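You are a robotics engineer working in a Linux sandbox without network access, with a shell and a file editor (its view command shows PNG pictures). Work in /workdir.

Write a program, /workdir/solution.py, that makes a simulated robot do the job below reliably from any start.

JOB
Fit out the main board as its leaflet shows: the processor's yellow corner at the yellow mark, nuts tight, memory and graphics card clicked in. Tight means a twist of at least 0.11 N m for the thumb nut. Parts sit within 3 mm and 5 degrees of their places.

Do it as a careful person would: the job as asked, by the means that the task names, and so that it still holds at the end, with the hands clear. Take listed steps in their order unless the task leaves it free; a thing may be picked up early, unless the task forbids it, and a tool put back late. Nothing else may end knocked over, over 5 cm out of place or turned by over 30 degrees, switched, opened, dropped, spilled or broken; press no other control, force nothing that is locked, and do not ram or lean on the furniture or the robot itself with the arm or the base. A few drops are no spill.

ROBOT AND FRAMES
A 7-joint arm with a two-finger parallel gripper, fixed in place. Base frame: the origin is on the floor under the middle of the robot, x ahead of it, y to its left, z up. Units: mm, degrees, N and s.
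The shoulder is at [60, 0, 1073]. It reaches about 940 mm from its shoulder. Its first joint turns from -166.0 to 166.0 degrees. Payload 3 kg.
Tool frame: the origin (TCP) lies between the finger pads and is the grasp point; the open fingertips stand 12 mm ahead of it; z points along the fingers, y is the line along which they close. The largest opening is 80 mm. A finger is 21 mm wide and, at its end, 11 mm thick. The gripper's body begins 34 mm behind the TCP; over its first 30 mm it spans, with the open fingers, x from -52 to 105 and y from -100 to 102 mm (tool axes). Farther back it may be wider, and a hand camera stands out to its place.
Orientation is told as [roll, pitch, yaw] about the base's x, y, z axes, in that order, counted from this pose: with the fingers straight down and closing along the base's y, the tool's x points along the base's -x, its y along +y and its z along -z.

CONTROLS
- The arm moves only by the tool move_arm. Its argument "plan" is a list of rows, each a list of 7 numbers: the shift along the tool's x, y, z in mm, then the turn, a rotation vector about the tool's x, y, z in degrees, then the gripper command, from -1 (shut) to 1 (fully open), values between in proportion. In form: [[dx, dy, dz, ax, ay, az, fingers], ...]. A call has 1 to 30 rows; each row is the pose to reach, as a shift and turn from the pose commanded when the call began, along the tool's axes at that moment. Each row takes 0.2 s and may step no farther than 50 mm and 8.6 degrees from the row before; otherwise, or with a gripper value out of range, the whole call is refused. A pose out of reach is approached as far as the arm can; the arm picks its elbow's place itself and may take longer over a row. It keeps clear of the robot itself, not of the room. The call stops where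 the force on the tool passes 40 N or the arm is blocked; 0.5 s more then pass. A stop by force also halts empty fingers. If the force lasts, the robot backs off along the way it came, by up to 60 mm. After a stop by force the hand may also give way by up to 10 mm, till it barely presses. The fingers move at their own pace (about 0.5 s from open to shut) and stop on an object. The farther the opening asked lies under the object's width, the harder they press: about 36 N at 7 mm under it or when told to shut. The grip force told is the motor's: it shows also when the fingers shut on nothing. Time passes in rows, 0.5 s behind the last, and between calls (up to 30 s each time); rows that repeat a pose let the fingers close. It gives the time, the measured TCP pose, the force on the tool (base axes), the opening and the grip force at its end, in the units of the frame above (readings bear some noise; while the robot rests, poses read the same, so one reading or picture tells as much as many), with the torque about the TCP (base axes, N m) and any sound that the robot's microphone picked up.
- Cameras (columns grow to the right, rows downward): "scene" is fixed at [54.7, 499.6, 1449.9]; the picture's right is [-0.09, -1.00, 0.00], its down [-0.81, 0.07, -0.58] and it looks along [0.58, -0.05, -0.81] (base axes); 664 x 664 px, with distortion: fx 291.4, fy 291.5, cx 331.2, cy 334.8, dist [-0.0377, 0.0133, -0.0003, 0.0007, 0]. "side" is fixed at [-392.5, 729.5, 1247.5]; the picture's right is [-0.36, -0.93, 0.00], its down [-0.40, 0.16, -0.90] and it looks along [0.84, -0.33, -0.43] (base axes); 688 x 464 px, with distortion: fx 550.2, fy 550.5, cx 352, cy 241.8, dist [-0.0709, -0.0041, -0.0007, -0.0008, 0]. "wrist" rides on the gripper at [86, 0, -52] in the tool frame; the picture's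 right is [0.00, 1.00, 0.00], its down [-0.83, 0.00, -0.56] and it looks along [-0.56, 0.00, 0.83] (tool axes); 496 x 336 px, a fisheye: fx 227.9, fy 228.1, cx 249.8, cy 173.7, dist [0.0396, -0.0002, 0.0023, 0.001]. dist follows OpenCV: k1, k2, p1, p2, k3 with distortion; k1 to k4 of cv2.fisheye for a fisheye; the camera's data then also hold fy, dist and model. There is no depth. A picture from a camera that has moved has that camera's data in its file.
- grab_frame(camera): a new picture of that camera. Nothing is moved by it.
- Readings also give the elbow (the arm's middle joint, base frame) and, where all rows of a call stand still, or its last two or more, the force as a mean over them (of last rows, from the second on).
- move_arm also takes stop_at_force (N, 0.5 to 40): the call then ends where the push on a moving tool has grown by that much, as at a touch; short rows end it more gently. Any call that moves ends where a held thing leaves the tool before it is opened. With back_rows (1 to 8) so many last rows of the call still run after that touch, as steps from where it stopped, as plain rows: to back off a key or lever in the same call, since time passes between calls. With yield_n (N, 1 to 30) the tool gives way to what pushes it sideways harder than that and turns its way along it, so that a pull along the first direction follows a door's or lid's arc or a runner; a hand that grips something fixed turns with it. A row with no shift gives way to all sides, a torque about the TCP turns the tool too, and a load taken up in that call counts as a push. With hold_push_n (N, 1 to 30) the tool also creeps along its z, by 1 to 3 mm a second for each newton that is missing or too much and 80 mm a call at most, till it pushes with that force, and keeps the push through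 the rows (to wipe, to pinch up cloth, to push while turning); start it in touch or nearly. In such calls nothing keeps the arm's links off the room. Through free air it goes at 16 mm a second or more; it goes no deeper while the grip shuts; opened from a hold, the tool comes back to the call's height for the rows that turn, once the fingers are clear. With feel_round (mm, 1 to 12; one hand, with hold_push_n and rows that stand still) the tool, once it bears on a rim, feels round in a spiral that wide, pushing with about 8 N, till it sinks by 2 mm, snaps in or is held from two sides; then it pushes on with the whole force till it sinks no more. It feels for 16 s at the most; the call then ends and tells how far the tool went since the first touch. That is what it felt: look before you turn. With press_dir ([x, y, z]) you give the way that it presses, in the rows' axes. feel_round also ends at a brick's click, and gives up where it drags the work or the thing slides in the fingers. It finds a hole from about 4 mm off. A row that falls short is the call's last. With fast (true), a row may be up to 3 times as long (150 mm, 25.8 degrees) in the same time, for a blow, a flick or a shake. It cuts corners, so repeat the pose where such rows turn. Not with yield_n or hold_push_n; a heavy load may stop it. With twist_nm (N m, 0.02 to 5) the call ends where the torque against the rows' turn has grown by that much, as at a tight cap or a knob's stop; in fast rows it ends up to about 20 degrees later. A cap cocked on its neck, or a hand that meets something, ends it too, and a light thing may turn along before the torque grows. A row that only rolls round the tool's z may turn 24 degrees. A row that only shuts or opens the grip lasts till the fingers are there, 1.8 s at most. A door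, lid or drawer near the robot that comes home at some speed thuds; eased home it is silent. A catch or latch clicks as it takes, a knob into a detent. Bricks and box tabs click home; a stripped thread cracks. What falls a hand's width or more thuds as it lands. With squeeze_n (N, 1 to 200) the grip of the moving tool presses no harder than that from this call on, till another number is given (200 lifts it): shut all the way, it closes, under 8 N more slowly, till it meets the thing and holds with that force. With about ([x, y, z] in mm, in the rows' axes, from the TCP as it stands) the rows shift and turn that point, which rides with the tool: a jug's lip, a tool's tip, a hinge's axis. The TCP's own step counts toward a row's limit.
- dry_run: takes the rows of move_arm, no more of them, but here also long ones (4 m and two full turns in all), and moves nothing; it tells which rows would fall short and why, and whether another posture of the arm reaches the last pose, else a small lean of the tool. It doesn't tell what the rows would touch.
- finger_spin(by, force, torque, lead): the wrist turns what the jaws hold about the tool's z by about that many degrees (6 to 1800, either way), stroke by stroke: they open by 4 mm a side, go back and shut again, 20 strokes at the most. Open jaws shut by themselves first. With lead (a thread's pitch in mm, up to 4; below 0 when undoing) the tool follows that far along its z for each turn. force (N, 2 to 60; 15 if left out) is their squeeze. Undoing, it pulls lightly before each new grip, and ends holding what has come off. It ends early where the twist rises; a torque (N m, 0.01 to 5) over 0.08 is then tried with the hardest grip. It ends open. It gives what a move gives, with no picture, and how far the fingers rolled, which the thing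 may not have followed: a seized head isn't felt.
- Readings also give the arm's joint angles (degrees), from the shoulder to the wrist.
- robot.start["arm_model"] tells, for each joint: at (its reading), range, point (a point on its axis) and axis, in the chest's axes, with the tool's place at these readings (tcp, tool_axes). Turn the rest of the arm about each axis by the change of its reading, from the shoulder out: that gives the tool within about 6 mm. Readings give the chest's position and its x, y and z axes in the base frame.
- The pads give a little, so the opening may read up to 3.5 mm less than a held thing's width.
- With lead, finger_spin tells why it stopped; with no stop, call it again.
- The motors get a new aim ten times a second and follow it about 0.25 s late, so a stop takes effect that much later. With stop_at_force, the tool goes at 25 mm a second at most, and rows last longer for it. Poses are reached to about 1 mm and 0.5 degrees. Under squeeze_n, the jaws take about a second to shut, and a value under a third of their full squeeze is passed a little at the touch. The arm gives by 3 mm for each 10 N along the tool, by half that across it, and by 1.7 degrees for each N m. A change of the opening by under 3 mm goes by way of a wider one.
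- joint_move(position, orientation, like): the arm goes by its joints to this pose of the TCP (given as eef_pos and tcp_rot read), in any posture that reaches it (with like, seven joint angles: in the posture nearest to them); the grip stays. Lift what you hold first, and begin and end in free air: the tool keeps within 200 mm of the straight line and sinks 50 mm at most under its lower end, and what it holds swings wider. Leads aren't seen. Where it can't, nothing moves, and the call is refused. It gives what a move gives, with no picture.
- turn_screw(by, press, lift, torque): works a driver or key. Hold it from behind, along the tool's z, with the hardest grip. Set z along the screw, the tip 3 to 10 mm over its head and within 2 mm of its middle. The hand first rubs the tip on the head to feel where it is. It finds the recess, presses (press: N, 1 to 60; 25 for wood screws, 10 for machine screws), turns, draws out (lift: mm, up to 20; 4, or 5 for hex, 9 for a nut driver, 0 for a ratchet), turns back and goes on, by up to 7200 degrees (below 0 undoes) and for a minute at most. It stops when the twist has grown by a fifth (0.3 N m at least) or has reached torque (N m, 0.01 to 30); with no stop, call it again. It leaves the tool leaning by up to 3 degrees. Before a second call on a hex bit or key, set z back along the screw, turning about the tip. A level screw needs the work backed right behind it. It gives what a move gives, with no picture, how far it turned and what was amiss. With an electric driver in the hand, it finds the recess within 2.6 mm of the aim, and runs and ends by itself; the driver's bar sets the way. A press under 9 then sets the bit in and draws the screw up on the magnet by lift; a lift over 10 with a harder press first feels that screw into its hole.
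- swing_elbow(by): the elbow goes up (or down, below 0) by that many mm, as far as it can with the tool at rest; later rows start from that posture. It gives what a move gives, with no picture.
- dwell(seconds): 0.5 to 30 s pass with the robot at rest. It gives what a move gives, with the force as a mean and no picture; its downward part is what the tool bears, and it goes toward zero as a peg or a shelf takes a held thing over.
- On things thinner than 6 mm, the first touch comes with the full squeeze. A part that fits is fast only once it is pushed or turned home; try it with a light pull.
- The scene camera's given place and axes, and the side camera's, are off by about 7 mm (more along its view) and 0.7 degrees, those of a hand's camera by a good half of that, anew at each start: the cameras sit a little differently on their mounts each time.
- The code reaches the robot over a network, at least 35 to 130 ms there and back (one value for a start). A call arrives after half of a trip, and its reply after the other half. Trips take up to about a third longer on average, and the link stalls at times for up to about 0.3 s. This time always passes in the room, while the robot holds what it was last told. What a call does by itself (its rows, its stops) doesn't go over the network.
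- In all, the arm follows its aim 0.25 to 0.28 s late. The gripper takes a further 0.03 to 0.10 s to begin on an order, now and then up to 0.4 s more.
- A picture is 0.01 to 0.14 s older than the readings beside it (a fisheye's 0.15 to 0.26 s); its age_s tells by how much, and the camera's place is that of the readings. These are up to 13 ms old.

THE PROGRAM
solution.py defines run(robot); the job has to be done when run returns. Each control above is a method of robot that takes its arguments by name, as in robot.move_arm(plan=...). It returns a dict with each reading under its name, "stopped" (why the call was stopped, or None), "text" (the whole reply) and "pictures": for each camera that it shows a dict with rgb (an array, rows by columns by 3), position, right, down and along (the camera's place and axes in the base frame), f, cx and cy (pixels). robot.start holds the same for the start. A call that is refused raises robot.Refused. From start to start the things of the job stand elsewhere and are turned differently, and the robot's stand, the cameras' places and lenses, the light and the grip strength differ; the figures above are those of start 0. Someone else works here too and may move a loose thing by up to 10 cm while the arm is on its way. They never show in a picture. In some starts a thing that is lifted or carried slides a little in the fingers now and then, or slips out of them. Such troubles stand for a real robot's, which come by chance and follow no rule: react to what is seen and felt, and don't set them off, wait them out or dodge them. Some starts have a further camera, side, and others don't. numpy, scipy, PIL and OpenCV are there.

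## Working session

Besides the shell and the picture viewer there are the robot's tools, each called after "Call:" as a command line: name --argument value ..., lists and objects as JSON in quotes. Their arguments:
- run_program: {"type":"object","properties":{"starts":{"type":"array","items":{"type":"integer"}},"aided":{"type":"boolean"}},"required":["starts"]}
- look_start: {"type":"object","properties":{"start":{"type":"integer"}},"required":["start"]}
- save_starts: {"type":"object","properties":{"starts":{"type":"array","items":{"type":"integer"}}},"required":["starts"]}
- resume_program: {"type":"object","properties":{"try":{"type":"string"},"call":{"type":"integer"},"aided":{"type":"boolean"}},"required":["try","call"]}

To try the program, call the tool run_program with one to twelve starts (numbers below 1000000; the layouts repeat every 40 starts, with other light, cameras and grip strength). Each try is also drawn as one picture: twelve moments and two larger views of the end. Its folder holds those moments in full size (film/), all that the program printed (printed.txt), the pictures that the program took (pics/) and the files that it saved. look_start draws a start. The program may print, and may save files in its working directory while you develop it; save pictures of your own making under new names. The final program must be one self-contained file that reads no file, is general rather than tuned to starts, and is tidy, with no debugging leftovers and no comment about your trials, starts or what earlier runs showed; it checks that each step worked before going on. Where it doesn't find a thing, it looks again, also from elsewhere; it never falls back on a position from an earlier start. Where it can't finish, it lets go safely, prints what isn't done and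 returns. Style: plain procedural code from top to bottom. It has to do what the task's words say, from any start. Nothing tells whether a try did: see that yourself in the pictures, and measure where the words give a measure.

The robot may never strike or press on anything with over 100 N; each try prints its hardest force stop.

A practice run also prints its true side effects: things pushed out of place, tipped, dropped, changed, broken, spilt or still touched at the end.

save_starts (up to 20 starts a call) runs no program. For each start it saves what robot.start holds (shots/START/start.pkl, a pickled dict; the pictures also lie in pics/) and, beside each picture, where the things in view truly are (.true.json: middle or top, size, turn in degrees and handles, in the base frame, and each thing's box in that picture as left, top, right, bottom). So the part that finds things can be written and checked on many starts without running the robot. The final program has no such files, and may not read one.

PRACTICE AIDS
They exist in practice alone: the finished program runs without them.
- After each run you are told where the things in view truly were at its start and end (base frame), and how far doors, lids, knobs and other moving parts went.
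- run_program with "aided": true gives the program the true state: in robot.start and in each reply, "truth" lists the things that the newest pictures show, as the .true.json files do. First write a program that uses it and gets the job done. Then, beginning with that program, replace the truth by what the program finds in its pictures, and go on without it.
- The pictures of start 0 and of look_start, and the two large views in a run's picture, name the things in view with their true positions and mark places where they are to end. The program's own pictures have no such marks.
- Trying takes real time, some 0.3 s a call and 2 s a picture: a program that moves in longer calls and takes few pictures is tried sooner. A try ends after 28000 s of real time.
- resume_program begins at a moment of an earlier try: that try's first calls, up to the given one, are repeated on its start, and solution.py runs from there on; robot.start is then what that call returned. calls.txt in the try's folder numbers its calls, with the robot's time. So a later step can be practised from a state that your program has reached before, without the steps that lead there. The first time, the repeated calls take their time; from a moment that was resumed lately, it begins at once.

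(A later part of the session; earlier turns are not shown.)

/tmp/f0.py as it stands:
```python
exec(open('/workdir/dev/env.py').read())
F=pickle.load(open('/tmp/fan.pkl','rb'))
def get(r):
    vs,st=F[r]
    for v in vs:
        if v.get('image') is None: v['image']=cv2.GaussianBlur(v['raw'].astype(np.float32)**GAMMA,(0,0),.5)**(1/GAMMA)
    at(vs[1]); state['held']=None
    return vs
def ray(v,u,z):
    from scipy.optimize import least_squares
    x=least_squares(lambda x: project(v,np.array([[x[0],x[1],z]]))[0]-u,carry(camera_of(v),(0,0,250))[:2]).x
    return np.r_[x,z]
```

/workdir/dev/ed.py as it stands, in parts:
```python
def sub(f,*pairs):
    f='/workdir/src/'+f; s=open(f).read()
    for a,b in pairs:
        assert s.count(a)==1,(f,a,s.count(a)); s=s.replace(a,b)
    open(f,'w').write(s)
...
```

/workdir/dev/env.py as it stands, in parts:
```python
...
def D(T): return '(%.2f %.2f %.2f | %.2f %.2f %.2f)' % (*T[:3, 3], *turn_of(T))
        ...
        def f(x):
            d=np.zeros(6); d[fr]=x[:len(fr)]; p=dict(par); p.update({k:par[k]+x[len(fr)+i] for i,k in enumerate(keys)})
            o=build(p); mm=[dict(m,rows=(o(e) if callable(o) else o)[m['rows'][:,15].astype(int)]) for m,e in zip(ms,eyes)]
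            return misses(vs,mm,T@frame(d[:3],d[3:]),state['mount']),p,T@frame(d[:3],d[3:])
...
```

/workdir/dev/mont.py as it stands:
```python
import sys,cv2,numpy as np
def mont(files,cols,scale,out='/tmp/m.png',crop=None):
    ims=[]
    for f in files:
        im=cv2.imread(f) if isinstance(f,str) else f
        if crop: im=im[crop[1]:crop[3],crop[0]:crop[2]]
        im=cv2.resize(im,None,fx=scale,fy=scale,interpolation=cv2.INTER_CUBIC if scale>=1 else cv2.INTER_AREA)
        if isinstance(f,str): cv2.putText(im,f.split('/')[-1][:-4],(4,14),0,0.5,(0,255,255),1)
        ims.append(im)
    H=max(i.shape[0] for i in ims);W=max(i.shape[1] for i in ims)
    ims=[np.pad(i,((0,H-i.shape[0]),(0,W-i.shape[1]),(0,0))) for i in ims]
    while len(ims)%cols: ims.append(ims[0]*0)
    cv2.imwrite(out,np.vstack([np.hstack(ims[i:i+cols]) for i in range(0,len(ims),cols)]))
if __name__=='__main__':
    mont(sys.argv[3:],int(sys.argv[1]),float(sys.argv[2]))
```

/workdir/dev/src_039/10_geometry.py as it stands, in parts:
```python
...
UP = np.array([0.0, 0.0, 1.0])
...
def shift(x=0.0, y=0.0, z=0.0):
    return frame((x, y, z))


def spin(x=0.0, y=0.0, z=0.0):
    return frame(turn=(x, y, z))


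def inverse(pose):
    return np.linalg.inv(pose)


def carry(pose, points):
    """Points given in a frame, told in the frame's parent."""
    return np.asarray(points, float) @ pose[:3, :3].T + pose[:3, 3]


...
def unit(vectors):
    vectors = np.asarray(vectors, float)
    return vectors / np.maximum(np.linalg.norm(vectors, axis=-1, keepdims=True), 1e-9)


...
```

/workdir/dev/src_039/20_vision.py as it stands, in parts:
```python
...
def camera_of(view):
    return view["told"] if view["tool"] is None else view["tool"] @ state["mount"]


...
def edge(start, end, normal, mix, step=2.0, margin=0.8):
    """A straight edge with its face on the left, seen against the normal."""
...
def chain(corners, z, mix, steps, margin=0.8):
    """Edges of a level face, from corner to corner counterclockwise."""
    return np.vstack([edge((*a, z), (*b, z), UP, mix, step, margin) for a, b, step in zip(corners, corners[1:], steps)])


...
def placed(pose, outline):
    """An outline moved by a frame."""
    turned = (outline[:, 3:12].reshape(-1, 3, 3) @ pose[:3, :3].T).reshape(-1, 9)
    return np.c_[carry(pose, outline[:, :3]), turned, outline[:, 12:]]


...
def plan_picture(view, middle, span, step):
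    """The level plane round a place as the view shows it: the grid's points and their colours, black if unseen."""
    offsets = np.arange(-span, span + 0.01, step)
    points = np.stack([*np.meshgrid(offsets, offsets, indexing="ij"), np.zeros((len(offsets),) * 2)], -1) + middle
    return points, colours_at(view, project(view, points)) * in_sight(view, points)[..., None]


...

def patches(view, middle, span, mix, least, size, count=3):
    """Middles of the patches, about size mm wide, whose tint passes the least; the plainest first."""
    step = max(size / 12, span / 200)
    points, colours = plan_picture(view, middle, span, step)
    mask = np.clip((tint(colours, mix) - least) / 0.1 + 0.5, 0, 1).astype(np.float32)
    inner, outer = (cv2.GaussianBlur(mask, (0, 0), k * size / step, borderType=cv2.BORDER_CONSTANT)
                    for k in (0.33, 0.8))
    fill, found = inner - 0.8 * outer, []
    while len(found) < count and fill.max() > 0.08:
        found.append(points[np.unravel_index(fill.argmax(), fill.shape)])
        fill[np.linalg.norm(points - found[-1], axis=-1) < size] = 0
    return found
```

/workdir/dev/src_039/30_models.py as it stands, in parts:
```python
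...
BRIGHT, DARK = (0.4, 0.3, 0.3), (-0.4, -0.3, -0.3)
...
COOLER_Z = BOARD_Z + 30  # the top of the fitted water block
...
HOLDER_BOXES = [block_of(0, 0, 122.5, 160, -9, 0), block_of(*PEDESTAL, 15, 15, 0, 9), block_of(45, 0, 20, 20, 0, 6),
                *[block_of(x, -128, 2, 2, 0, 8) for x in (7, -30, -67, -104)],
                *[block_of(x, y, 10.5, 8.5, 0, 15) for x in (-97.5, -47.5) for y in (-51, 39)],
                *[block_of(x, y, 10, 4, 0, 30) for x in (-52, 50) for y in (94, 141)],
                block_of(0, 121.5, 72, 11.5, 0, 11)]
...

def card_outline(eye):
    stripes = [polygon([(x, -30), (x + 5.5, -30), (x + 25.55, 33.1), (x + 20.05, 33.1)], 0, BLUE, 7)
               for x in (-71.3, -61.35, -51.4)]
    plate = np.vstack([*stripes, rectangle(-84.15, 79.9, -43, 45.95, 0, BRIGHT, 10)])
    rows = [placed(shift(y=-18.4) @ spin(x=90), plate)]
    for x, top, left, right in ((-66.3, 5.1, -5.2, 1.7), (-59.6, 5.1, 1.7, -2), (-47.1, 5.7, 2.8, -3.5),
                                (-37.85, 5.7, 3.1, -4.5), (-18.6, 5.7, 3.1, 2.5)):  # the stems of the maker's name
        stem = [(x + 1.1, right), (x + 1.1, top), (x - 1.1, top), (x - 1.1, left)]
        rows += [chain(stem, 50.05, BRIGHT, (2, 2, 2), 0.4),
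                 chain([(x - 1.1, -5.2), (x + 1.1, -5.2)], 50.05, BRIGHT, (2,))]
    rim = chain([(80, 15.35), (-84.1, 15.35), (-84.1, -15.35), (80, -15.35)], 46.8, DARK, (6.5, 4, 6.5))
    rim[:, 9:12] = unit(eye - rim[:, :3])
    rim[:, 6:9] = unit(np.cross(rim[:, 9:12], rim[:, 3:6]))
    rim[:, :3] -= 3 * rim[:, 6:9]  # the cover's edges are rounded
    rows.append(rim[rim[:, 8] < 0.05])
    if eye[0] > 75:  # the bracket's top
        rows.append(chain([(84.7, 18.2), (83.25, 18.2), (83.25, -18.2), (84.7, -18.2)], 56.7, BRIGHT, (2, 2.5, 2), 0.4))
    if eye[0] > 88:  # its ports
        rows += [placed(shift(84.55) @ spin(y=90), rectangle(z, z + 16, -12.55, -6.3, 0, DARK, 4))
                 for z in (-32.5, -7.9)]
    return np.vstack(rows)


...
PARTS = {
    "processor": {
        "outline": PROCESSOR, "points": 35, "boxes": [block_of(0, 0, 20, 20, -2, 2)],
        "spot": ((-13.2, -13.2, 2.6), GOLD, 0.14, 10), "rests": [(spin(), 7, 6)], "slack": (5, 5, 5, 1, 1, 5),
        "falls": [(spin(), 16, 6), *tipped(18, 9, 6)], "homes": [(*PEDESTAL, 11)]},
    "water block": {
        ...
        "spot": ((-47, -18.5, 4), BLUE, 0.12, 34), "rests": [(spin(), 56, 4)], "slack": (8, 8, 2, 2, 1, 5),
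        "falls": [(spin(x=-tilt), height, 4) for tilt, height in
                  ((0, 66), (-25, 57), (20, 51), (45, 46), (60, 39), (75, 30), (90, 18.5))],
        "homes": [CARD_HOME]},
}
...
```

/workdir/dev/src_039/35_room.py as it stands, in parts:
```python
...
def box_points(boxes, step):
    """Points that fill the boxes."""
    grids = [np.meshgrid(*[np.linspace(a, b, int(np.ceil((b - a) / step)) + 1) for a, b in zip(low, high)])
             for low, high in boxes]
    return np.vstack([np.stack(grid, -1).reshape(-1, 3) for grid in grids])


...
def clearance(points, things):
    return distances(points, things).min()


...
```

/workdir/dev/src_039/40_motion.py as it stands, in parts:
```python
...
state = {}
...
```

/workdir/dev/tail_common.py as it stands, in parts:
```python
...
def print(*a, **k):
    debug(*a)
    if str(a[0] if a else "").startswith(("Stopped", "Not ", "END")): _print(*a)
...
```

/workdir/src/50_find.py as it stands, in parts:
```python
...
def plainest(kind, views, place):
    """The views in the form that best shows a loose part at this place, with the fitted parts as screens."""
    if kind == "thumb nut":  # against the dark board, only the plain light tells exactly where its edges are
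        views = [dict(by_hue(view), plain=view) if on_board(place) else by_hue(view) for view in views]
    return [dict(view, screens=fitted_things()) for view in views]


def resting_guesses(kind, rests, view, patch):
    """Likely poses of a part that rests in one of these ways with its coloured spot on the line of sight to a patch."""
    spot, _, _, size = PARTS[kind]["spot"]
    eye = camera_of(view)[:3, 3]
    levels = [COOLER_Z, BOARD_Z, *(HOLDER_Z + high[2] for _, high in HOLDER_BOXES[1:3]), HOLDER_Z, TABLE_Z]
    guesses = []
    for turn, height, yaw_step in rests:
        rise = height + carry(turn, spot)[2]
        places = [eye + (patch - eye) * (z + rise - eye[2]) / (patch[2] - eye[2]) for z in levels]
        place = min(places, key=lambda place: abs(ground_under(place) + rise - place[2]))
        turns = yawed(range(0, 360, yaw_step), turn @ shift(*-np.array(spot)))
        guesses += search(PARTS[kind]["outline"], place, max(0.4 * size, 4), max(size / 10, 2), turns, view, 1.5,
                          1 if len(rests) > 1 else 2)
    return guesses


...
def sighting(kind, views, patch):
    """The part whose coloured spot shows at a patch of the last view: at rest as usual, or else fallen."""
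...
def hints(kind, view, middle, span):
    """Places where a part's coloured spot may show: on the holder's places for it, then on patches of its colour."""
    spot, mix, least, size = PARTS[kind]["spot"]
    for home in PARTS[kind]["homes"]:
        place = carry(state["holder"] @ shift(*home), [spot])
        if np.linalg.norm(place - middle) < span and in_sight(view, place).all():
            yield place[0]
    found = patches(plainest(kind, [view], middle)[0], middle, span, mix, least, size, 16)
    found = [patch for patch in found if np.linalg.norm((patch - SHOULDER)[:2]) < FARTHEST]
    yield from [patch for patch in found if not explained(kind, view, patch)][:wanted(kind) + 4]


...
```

View /tmp/m.png

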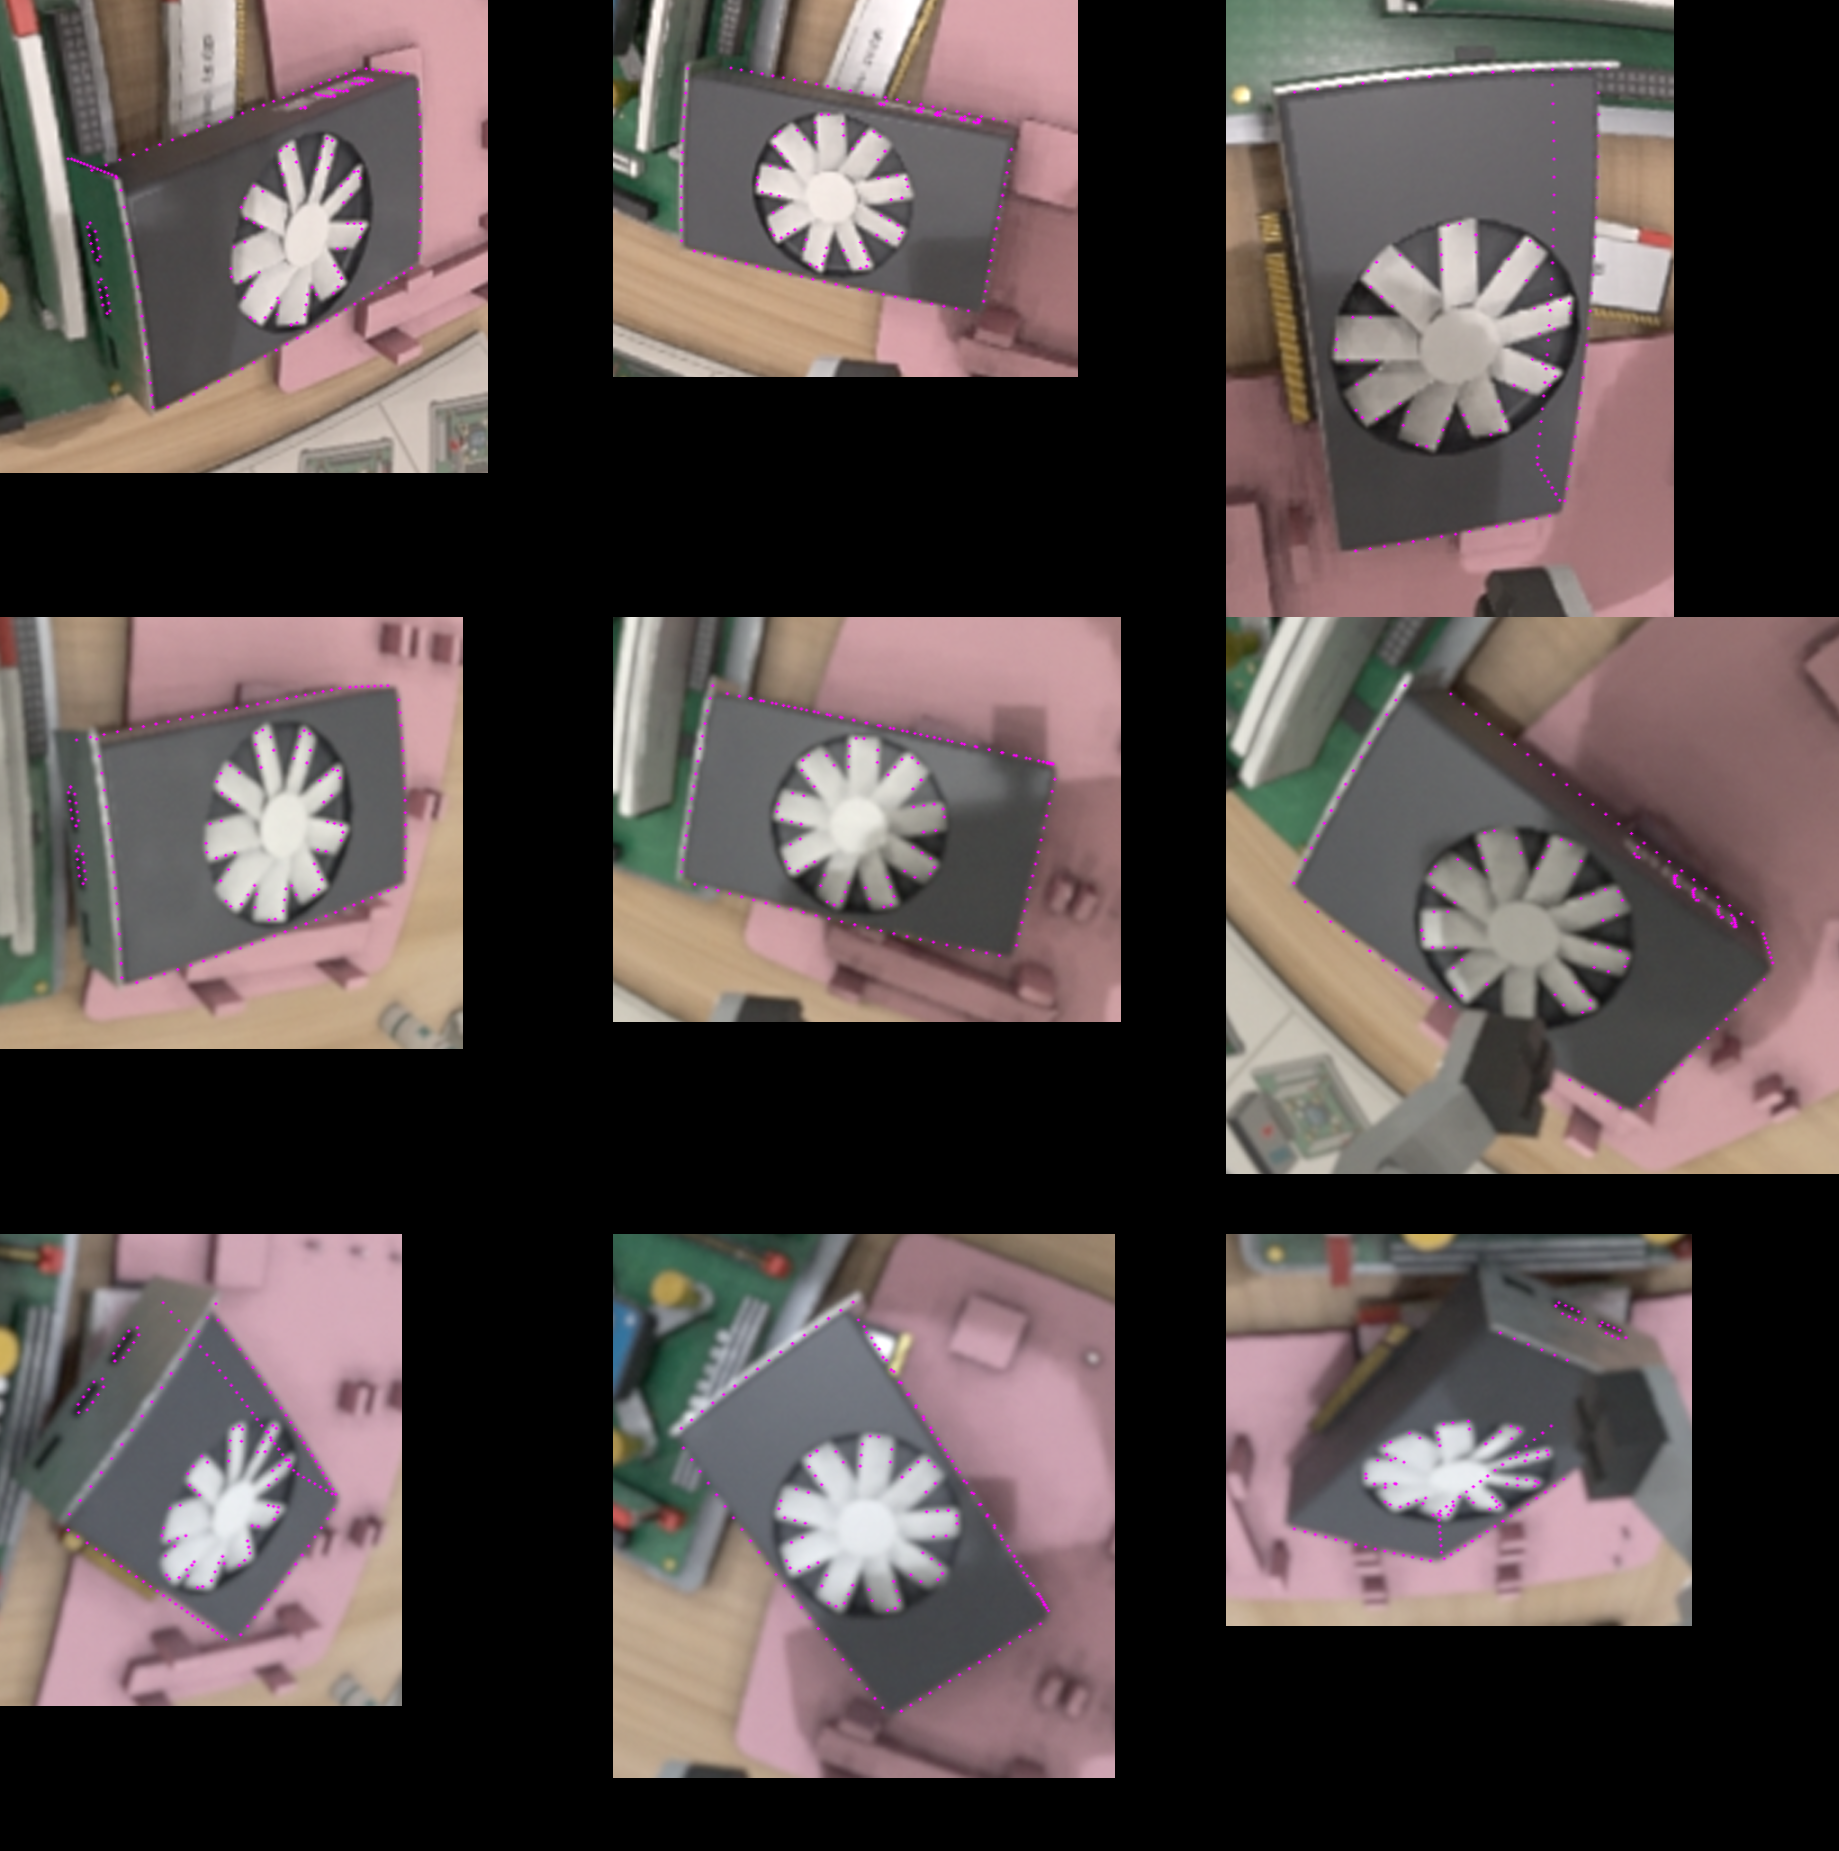

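```bash
cd /workdir; python3 - <<'EOF'
exec(open('/workdir/dev/ed.py').read())
sub('30_models.py',
("""def card_outline(eye):
""","""def rounded_rim(eye, rim):
    \"\"\"Of the rim of a face with rounded edges, the part that bounds the body as the eye sees it.\"\"\"
    normal = rim[0, 9:12].copy()
    rim[:, 9:12] = unit(eye - rim[:, :3])
    rim[:, 6:9] = unit(np.cross(rim[:, 9:12], rim[:, 3:6]))
    rim[:, :3] -= 3 * rim[:, 6:9]
    return rim[rim[:, 6:9] @ normal < 0.05]


FAN = (-1.2, 18.4, 2.3)  # its middle on the graphics card


def fan_outline(eye):
    blade = np.vstack([edge((26, -7.5, -6.1), (39, -7.5, -6.1), UP, BRIGHT, 5),
                       edge((40.5, -4, -2.7), (40.5, 5, -2.7), UP, BRIGHT, 4),
                       edge((40, 5.3, -1.35), (24, 5.3, -1.35), UP, BRIGHT, 5)])
    rim = chain([(80, 42.4), (-83.3, 42.4), (-83.3, -46.8), (80, -46.8)], 15.35, DARK, (6.5, 6, 6.5))
    return np.vstack([*[placed(shift(*FAN) @ spin(x=-90) @ spin(z=yaw), blade) for yaw in range(0, 360, 40)],
                      rounded_rim(eye, placed(spin(x=-90), rim)),
                      edge((83.25, 18.2, -44), (83.25, 18.2, 56), (0, 1, 0), BRIGHT, 6)])


def card_outline(eye):
"""),
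("""    rim = chain([(80, 15.35), (-84.1, 15.35), (-84.1, -15.35), (80, -15.35)], 46.8, DARK, (6.5, 4, 6.5))
    rim[:, 9:12] = unit(eye - rim[:, :3])
    rim[:, 6:9] = unit(np.cross(rim[:, 9:12], rim[:, 3:6]))
    rim[:, :3] -= 3 * rim[:, 6:9]  # the cover's edges are rounded
    rows.append(rim[rim[:, 8] < 0.05])
""","""    if eye[2] > 47:
        rim = chain([(80, 15.35), (-84.1, 15.35), (-84.1, -15.35), (80, -15.35)], 46.8, DARK, (6.5, 4, 6.5))
        rows.append(rounded_rim(eye, rim))
    if unit(eye)[1] > 0.4:
        rows.append(fan_outline(eye))
"""),
("""        "falls": [(spin(x=-tilt), height, 4) for tilt, height in
                  ((0, 66), (-25, 57), (20, 51), (45, 46), (60, 39), (75, 30), (90, 18.5))],
""","""        "falls": [*[(spin(x=-tilt), height, 4) for tilt, height in
                    ((0, 66), (-25, 57), (20, 51), (45, 46), (60, 39), (75, 30), (90, 18.5), (105, 30))],
                  *[(spin(x=tilt), height, 4) for tilt, height in ((65, 38), (90, 26), (115, 38))]],
"""))
sub('20_vision.py',
("""def patches(view,""","""def nine_spokes(view, middle, span):
    \"\"\"The middle of a wheel of nine spokes and 80 mm across, if one shows on the level round a place.\"\"\"
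    points, colours = plan_picture(view, middle, span, 2.5)
    offsets = np.arange(-40, 41, 2.5)
    plane = offsets[:, None] + 1j * offsets
    ring = abs(abs(plane) - 32) < 7
    wheel = np.exp(9j * np.angle(plane)) * ring / ring.sum()
    light = np.log(colours.mean(2) + 15)
    likeness = np.hypot(cv2.filter2D(light, -1, wheel.real), cv2.filter2D(light, -1, wheel.imag))
    likeness *= cv2.filter2D(colours.any(2) * 1.0, -1, ring / ring.sum()) > 0.9
    debug("spokes", round(likeness.max(), 2), only=False)
    return [points[np.unravel_index(likeness.argmax(), likeness.shape)]] if likeness.max() > 0.15 else []


def patches(view,"""))
EOF
python3 - <<'EOF'
import numpy as np
# handedness check of the strip edge: inside must be +x
along=np.array([0,0,1.]); print(np.cross((0,1,0),along))
EOF
cat > /tmp/f5.py <<'EOF'
exec(open('/tmp/f0.py').read())
def debug(*a,only=True):
    global last; last=a[1]
for r in F:
    vs=get(r); out=[]
    for v in vs[:16]:
        c=camera_of(v); m=c[:3,3]+c[:3,2]*(790-c[2,3])/c[2,2]
        p=nine_spokes(v,m,270); out.append('%.2f'%last+(str(carry(inverse(state['holder']),p[0])[:2].round().astype(int)) if p else ''))
    print(r,' '.join(out))
EOF
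timeout 400 python3 /tmp/f5.py
```

```text
[1. 0. 0.]
340 0.17[ 68 -15] 0.22[ 78 -14] 0.17[ 67 -21] 0.30[ 74 -19] 0.18[ 84 -18] 0.28[ 75 -14] 0.09 0.12 0.10 0.10 0.23[ 76 -24] 0.10 0.09 0.09 0.11 0.23[ 79 -15]
343 0.11 0.13 0.19[101  71] 0.17[250 380] 0.13 0.11 0.10 0.18[92 64] 0.12 0.14 0.28[106  70] 0.13 0.12 0.12 0.16[105  60] 0.14
344 0.24[144  36] 0.26[148  35] 0.12 0.29[144  32] 0.12 0.28[147  37] 0.09 0.28[144  32] 0.13 0.13 0.17[146  34] 0.12 0.20[142  36] 0.12 0.28[145  33] 0.26[146  37]
345 0.19[61 34] 0.23[71 36] 0.10 0.12 0.11 0.21[67 38] 0.09 0.17[64 25] 0.10 0.11 0.21[70 22] 0.10 0.16[63 35] 0.13 0.20[67 26] 0.23[70 36]
347 0.08 0.11 0.25[ 29 207] 0.16[-195 -148] 0.21[ 20 201] 0.11 0.12 0.24[ 35 209] 0.10 0.12 0.29[ 22 214] 0.10 0.10 0.10 0.09 0.12
348 0.27[166  82] 0.12 0.31[154  87] 0.31[160  87] 0.14 0.21[149  84] 0.15[-276  -52] 0.32[155  89] 0.25[156  81] 0.15[-274  -45] 0.11 0.09 0.25[168  90] 0.29[165  83] 0.21[173  83] 0.13
```

```bash
cd /workdir; python3 - <<'EOF'
exec(open('/workdir/dev/ed.py').read())
sub('20_vision.py',("""    debug("spokes", round(likeness.max(), 2), only=False)
""",""),("likeness.max() > 0.15","likeness.max() > 0.165"))
sub('50_find.py',
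("""def resting_guesses(kind, rests, view, patch):""","""def spot_of(kind, pose):
    \"\"\"The spot that gives a part away at a pose; a graphics card that lies on its stripes shows its fan.\"\"\"
    return np.array(FAN if kind == "graphics card" and pose[2, 1] > 0.7 else PARTS[kind]["spot"][0])


def resting_guesses(kind, rests, view, patch):"""),
("""    spot, _, _, size = PARTS[kind]["spot"]
    eye = camera_of(view)[:3, 3]
""","""    size, eye = PARTS[kind]["spot"][3], camera_of(view)[:3, 3]
"""),
("""        rise = height + carry(turn, spot)[2]
""","""        rise = height + carry(turn, spot_of(kind, turn))[2]
"""),
("turn @ shift(*-np.array(spot)))","turn @ shift(*-spot_of(kind, turn)))"),
("""    found = patches(plainest(kind, [view], middle)[0], middle, span, mix, least, size, 16)
""","""    found = nine_spokes(view, np.r_[middle[:2], COOLER_Z], span) if kind == "graphics card" else []
    found += patches(plainest(kind, [view], middle)[0], middle, span, mix, least, size, 16)
"""))
sub('60_handle.py',
("""    spot, mix, least, size = PARTS[kind]["spot"]
    shown = plainest(kind, views, before[:3, 3])
""","""    spot, (_, mix, least, size) = spot_of(kind, before), PARTS[kind]["spot"]
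    shown = plainest(kind, views, before[:3, 3])
"""))
EOF
cat > /tmp/f6.py <<'EOF'
exec(open('/tmp/f0.py').read())
for r in map(int,sys.argv[1:]):
    vs=get(r); n=0
    for i,v in enumerate(vs[1:16],1):
        c=camera_of(v); m=c[:3,3]+c[:3,2]*(797-c[2,3])/c[2,2]
        p=nine_spokes(v,m,270)
        if p and n<4:
            n+=1; t=time.time(); s=sighting('graphics card',[v],p[0]); print(r,i,D(inverse(state['holder'])@s['pose']),round(s['share'],2),round(time.time()-t,1),flush=True)
EOF
(timeout 400 python3 /tmp/f6.py 340 343 344 > /tmp/a.txt 2>&1 &); timeout 400 python3 /tmp/f6.py 345 347 348; sleep 8; cat /tmp/a.txt
```

```text
345 1 (70.72 35.86 34.48 | 97.99 7.85 8.18) 0.73 6.6
345 5 (70.48 36.79 34.35 | 100.44 7.75 8.74) 0.63 7.2
345 7 (71.38 36.61 36.15 | 100.77 7.56 9.28) 0.77 7.8
345 10 (70.91 35.74 35.16 | 100.57 7.76 8.76) 0.85 7.5
347 2 (24.36 226.97 10.45 | 89.89 -5.15 -5.05) 0.8 7.6
347 7 (24.98 226.53 10.71 | 88.81 -4.92 -4.31) 0.69 6.7
347 10 (24.24 228.48 10.38 | 89.90 -5.37 -5.18) 0.7 8.0
348 2 (155.42 91.15 16.22 | 73.74 74.90 68.62) 0.74 7.2
348 3 (156.09 91.40 15.49 | 73.25 74.38 68.38) 0.84 6.9
348 5 (160.15 91.42 30.78 | 51.84 57.17 79.67) 0.2 9.3
348 7 (155.72 90.87 15.39 | 73.32 75.21 67.88) 0.81 7.7
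340 1 (81.79 -15.91 33.29 | 89.45 -35.51 -21.74) 0.8 5.7
340 3 (81.90 -16.58 34.50 | 88.67 -35.72 -21.31) 0.78 5.9
340 4 (80.55 -16.36 34.44 | 86.30 -34.68 -22.25) 0.75 6.7
340 5 (81.56 -16.47 34.15 | 88.40 -35.44 -21.67) 0.76 6.8
343 2 (109.31 70.83 34.01 | 66.13 28.62 41.52) 0.78 6.3
343 7 (109.36 71.18 33.94 | 66.13 28.74 41.63) 0.75 7.8
343 10 (109.18 70.83 34.38 | 66.51 28.39 41.70) 0.84 5.9
344 1 (148.59 37.51 29.07 | 90.05 -2.83 7.36) 0.67 8.0
344 3 (149.43 37.08 30.24 | 90.10 -3.30 7.72) 0.9 7.7
344 5 (148.81 37.79 28.83 | 90.00 -3.26 7.79) 0.74 8.4
344 7 (149.33 37.10 30.08 | 90.06 -3.23 7.65) 0.8 7.5
```

```bash
cd /workdir; cat > /tmp/g1.py <<'EOF'
exec(open('/workdir/dev/env.py').read())
COVER, CONTACTS, PLATE = shift(0, 18.5, -45.2), shift(0, -14, -56.4), shift(0, -18.5, -45.2)
def laying(side,inc):
    cards=[spin(x=-19)@inverse(COVER)]
    for foot,angle in ([(COVER,inc-71)] if side<0 else [(CONTACTS,87),(PLATE,22-inc)]):
        cards+=[cards[-1]@foot@spin(x=a)@inverse(foot) for a in np.linspace(0,angle,abs(angle)//3+1)[1:]]
    return cards
pts=box_points(PARTS['graphics card']['boxes'],4)
for side in (-1,1):
  for inc in (10,15):
    cs=laying(side,inc); Q=np.vstack([carry(c,pts) for c in (cs[0],cs[len(cs)//2],cs[-1])]); Q=Q[Q[:,2]<36]; res=[]
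    foot=Q[Q[:,2]<0.5]; foot=foot[abs(foot[:,0])<72]
    for yaw in (0,90,180,270):
        for x in range(-120,121,5):
            for y in range(-150,91,5):
                G=shift(x,y)@spin(z=yaw); f=carry(G,foot)
                if (abs(f[:,:2])<(119,156)).all(): res.append((clearance(carry(G,Q[::3]),[(np.eye(4),HOLDER_BOXES[1:])]),x,y,yaw))
    res.sort(reverse=True); out=[]
    for r in res:
        if all(r[3]!=o[3] or np.hypot(r[1]-o[1],r[2]-o[2])>25 for o in out): out.append(r)
    print(side,inc,[(round(float(r[0]),1),)+r[1:] for r in out[:8]],flush=True)
EOF
timeout 500 python3 /tmp/g1.py
```

```text
-1 10 [(14.8, 115, 10, 270), (8.2, 115, 70, 270), (8.2, 115, 40, 270), (7.9, 115, -20, 270), (6.6, 115, -50, 270), (5.5, 115, -80, 270), (0.3, -45, -100, 180), (0.3, -45, -150, 180)]
-1 15 [(14.8, 115, 10, 270), (8.2, 115, 70, 270), (8.2, 115, 40, 270), (7.9, 115, -20, 270), (6.6, 115, -50, 270), (5.5, 115, -80, 270), (1.2, 0, 0, 270), (1.2, 0, -30, 270)]
1 10 [(2.9, 70, -5, 90), (0.9, -45, -100, 0), (0.0, 70, 25, 90), (-0.6, -45, -65, 0), (-2.1, 0, -90, 0), (-2.5, -35, 15, 90), (-2.5, -35, -15, 90), (-2.5, -35, -45, 90)]
1 15 [(2.9, 70, -5, 90), (0.9, -45, -100, 0), (0.0, -45, -65, 0), (0.0, 70, 25, 90), (-1.9, -35, -75, 90), (-1.9, -35, -15, 90), (-1.9, -35, -45, 90), (-2.0, -45, -150, 180)]
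```

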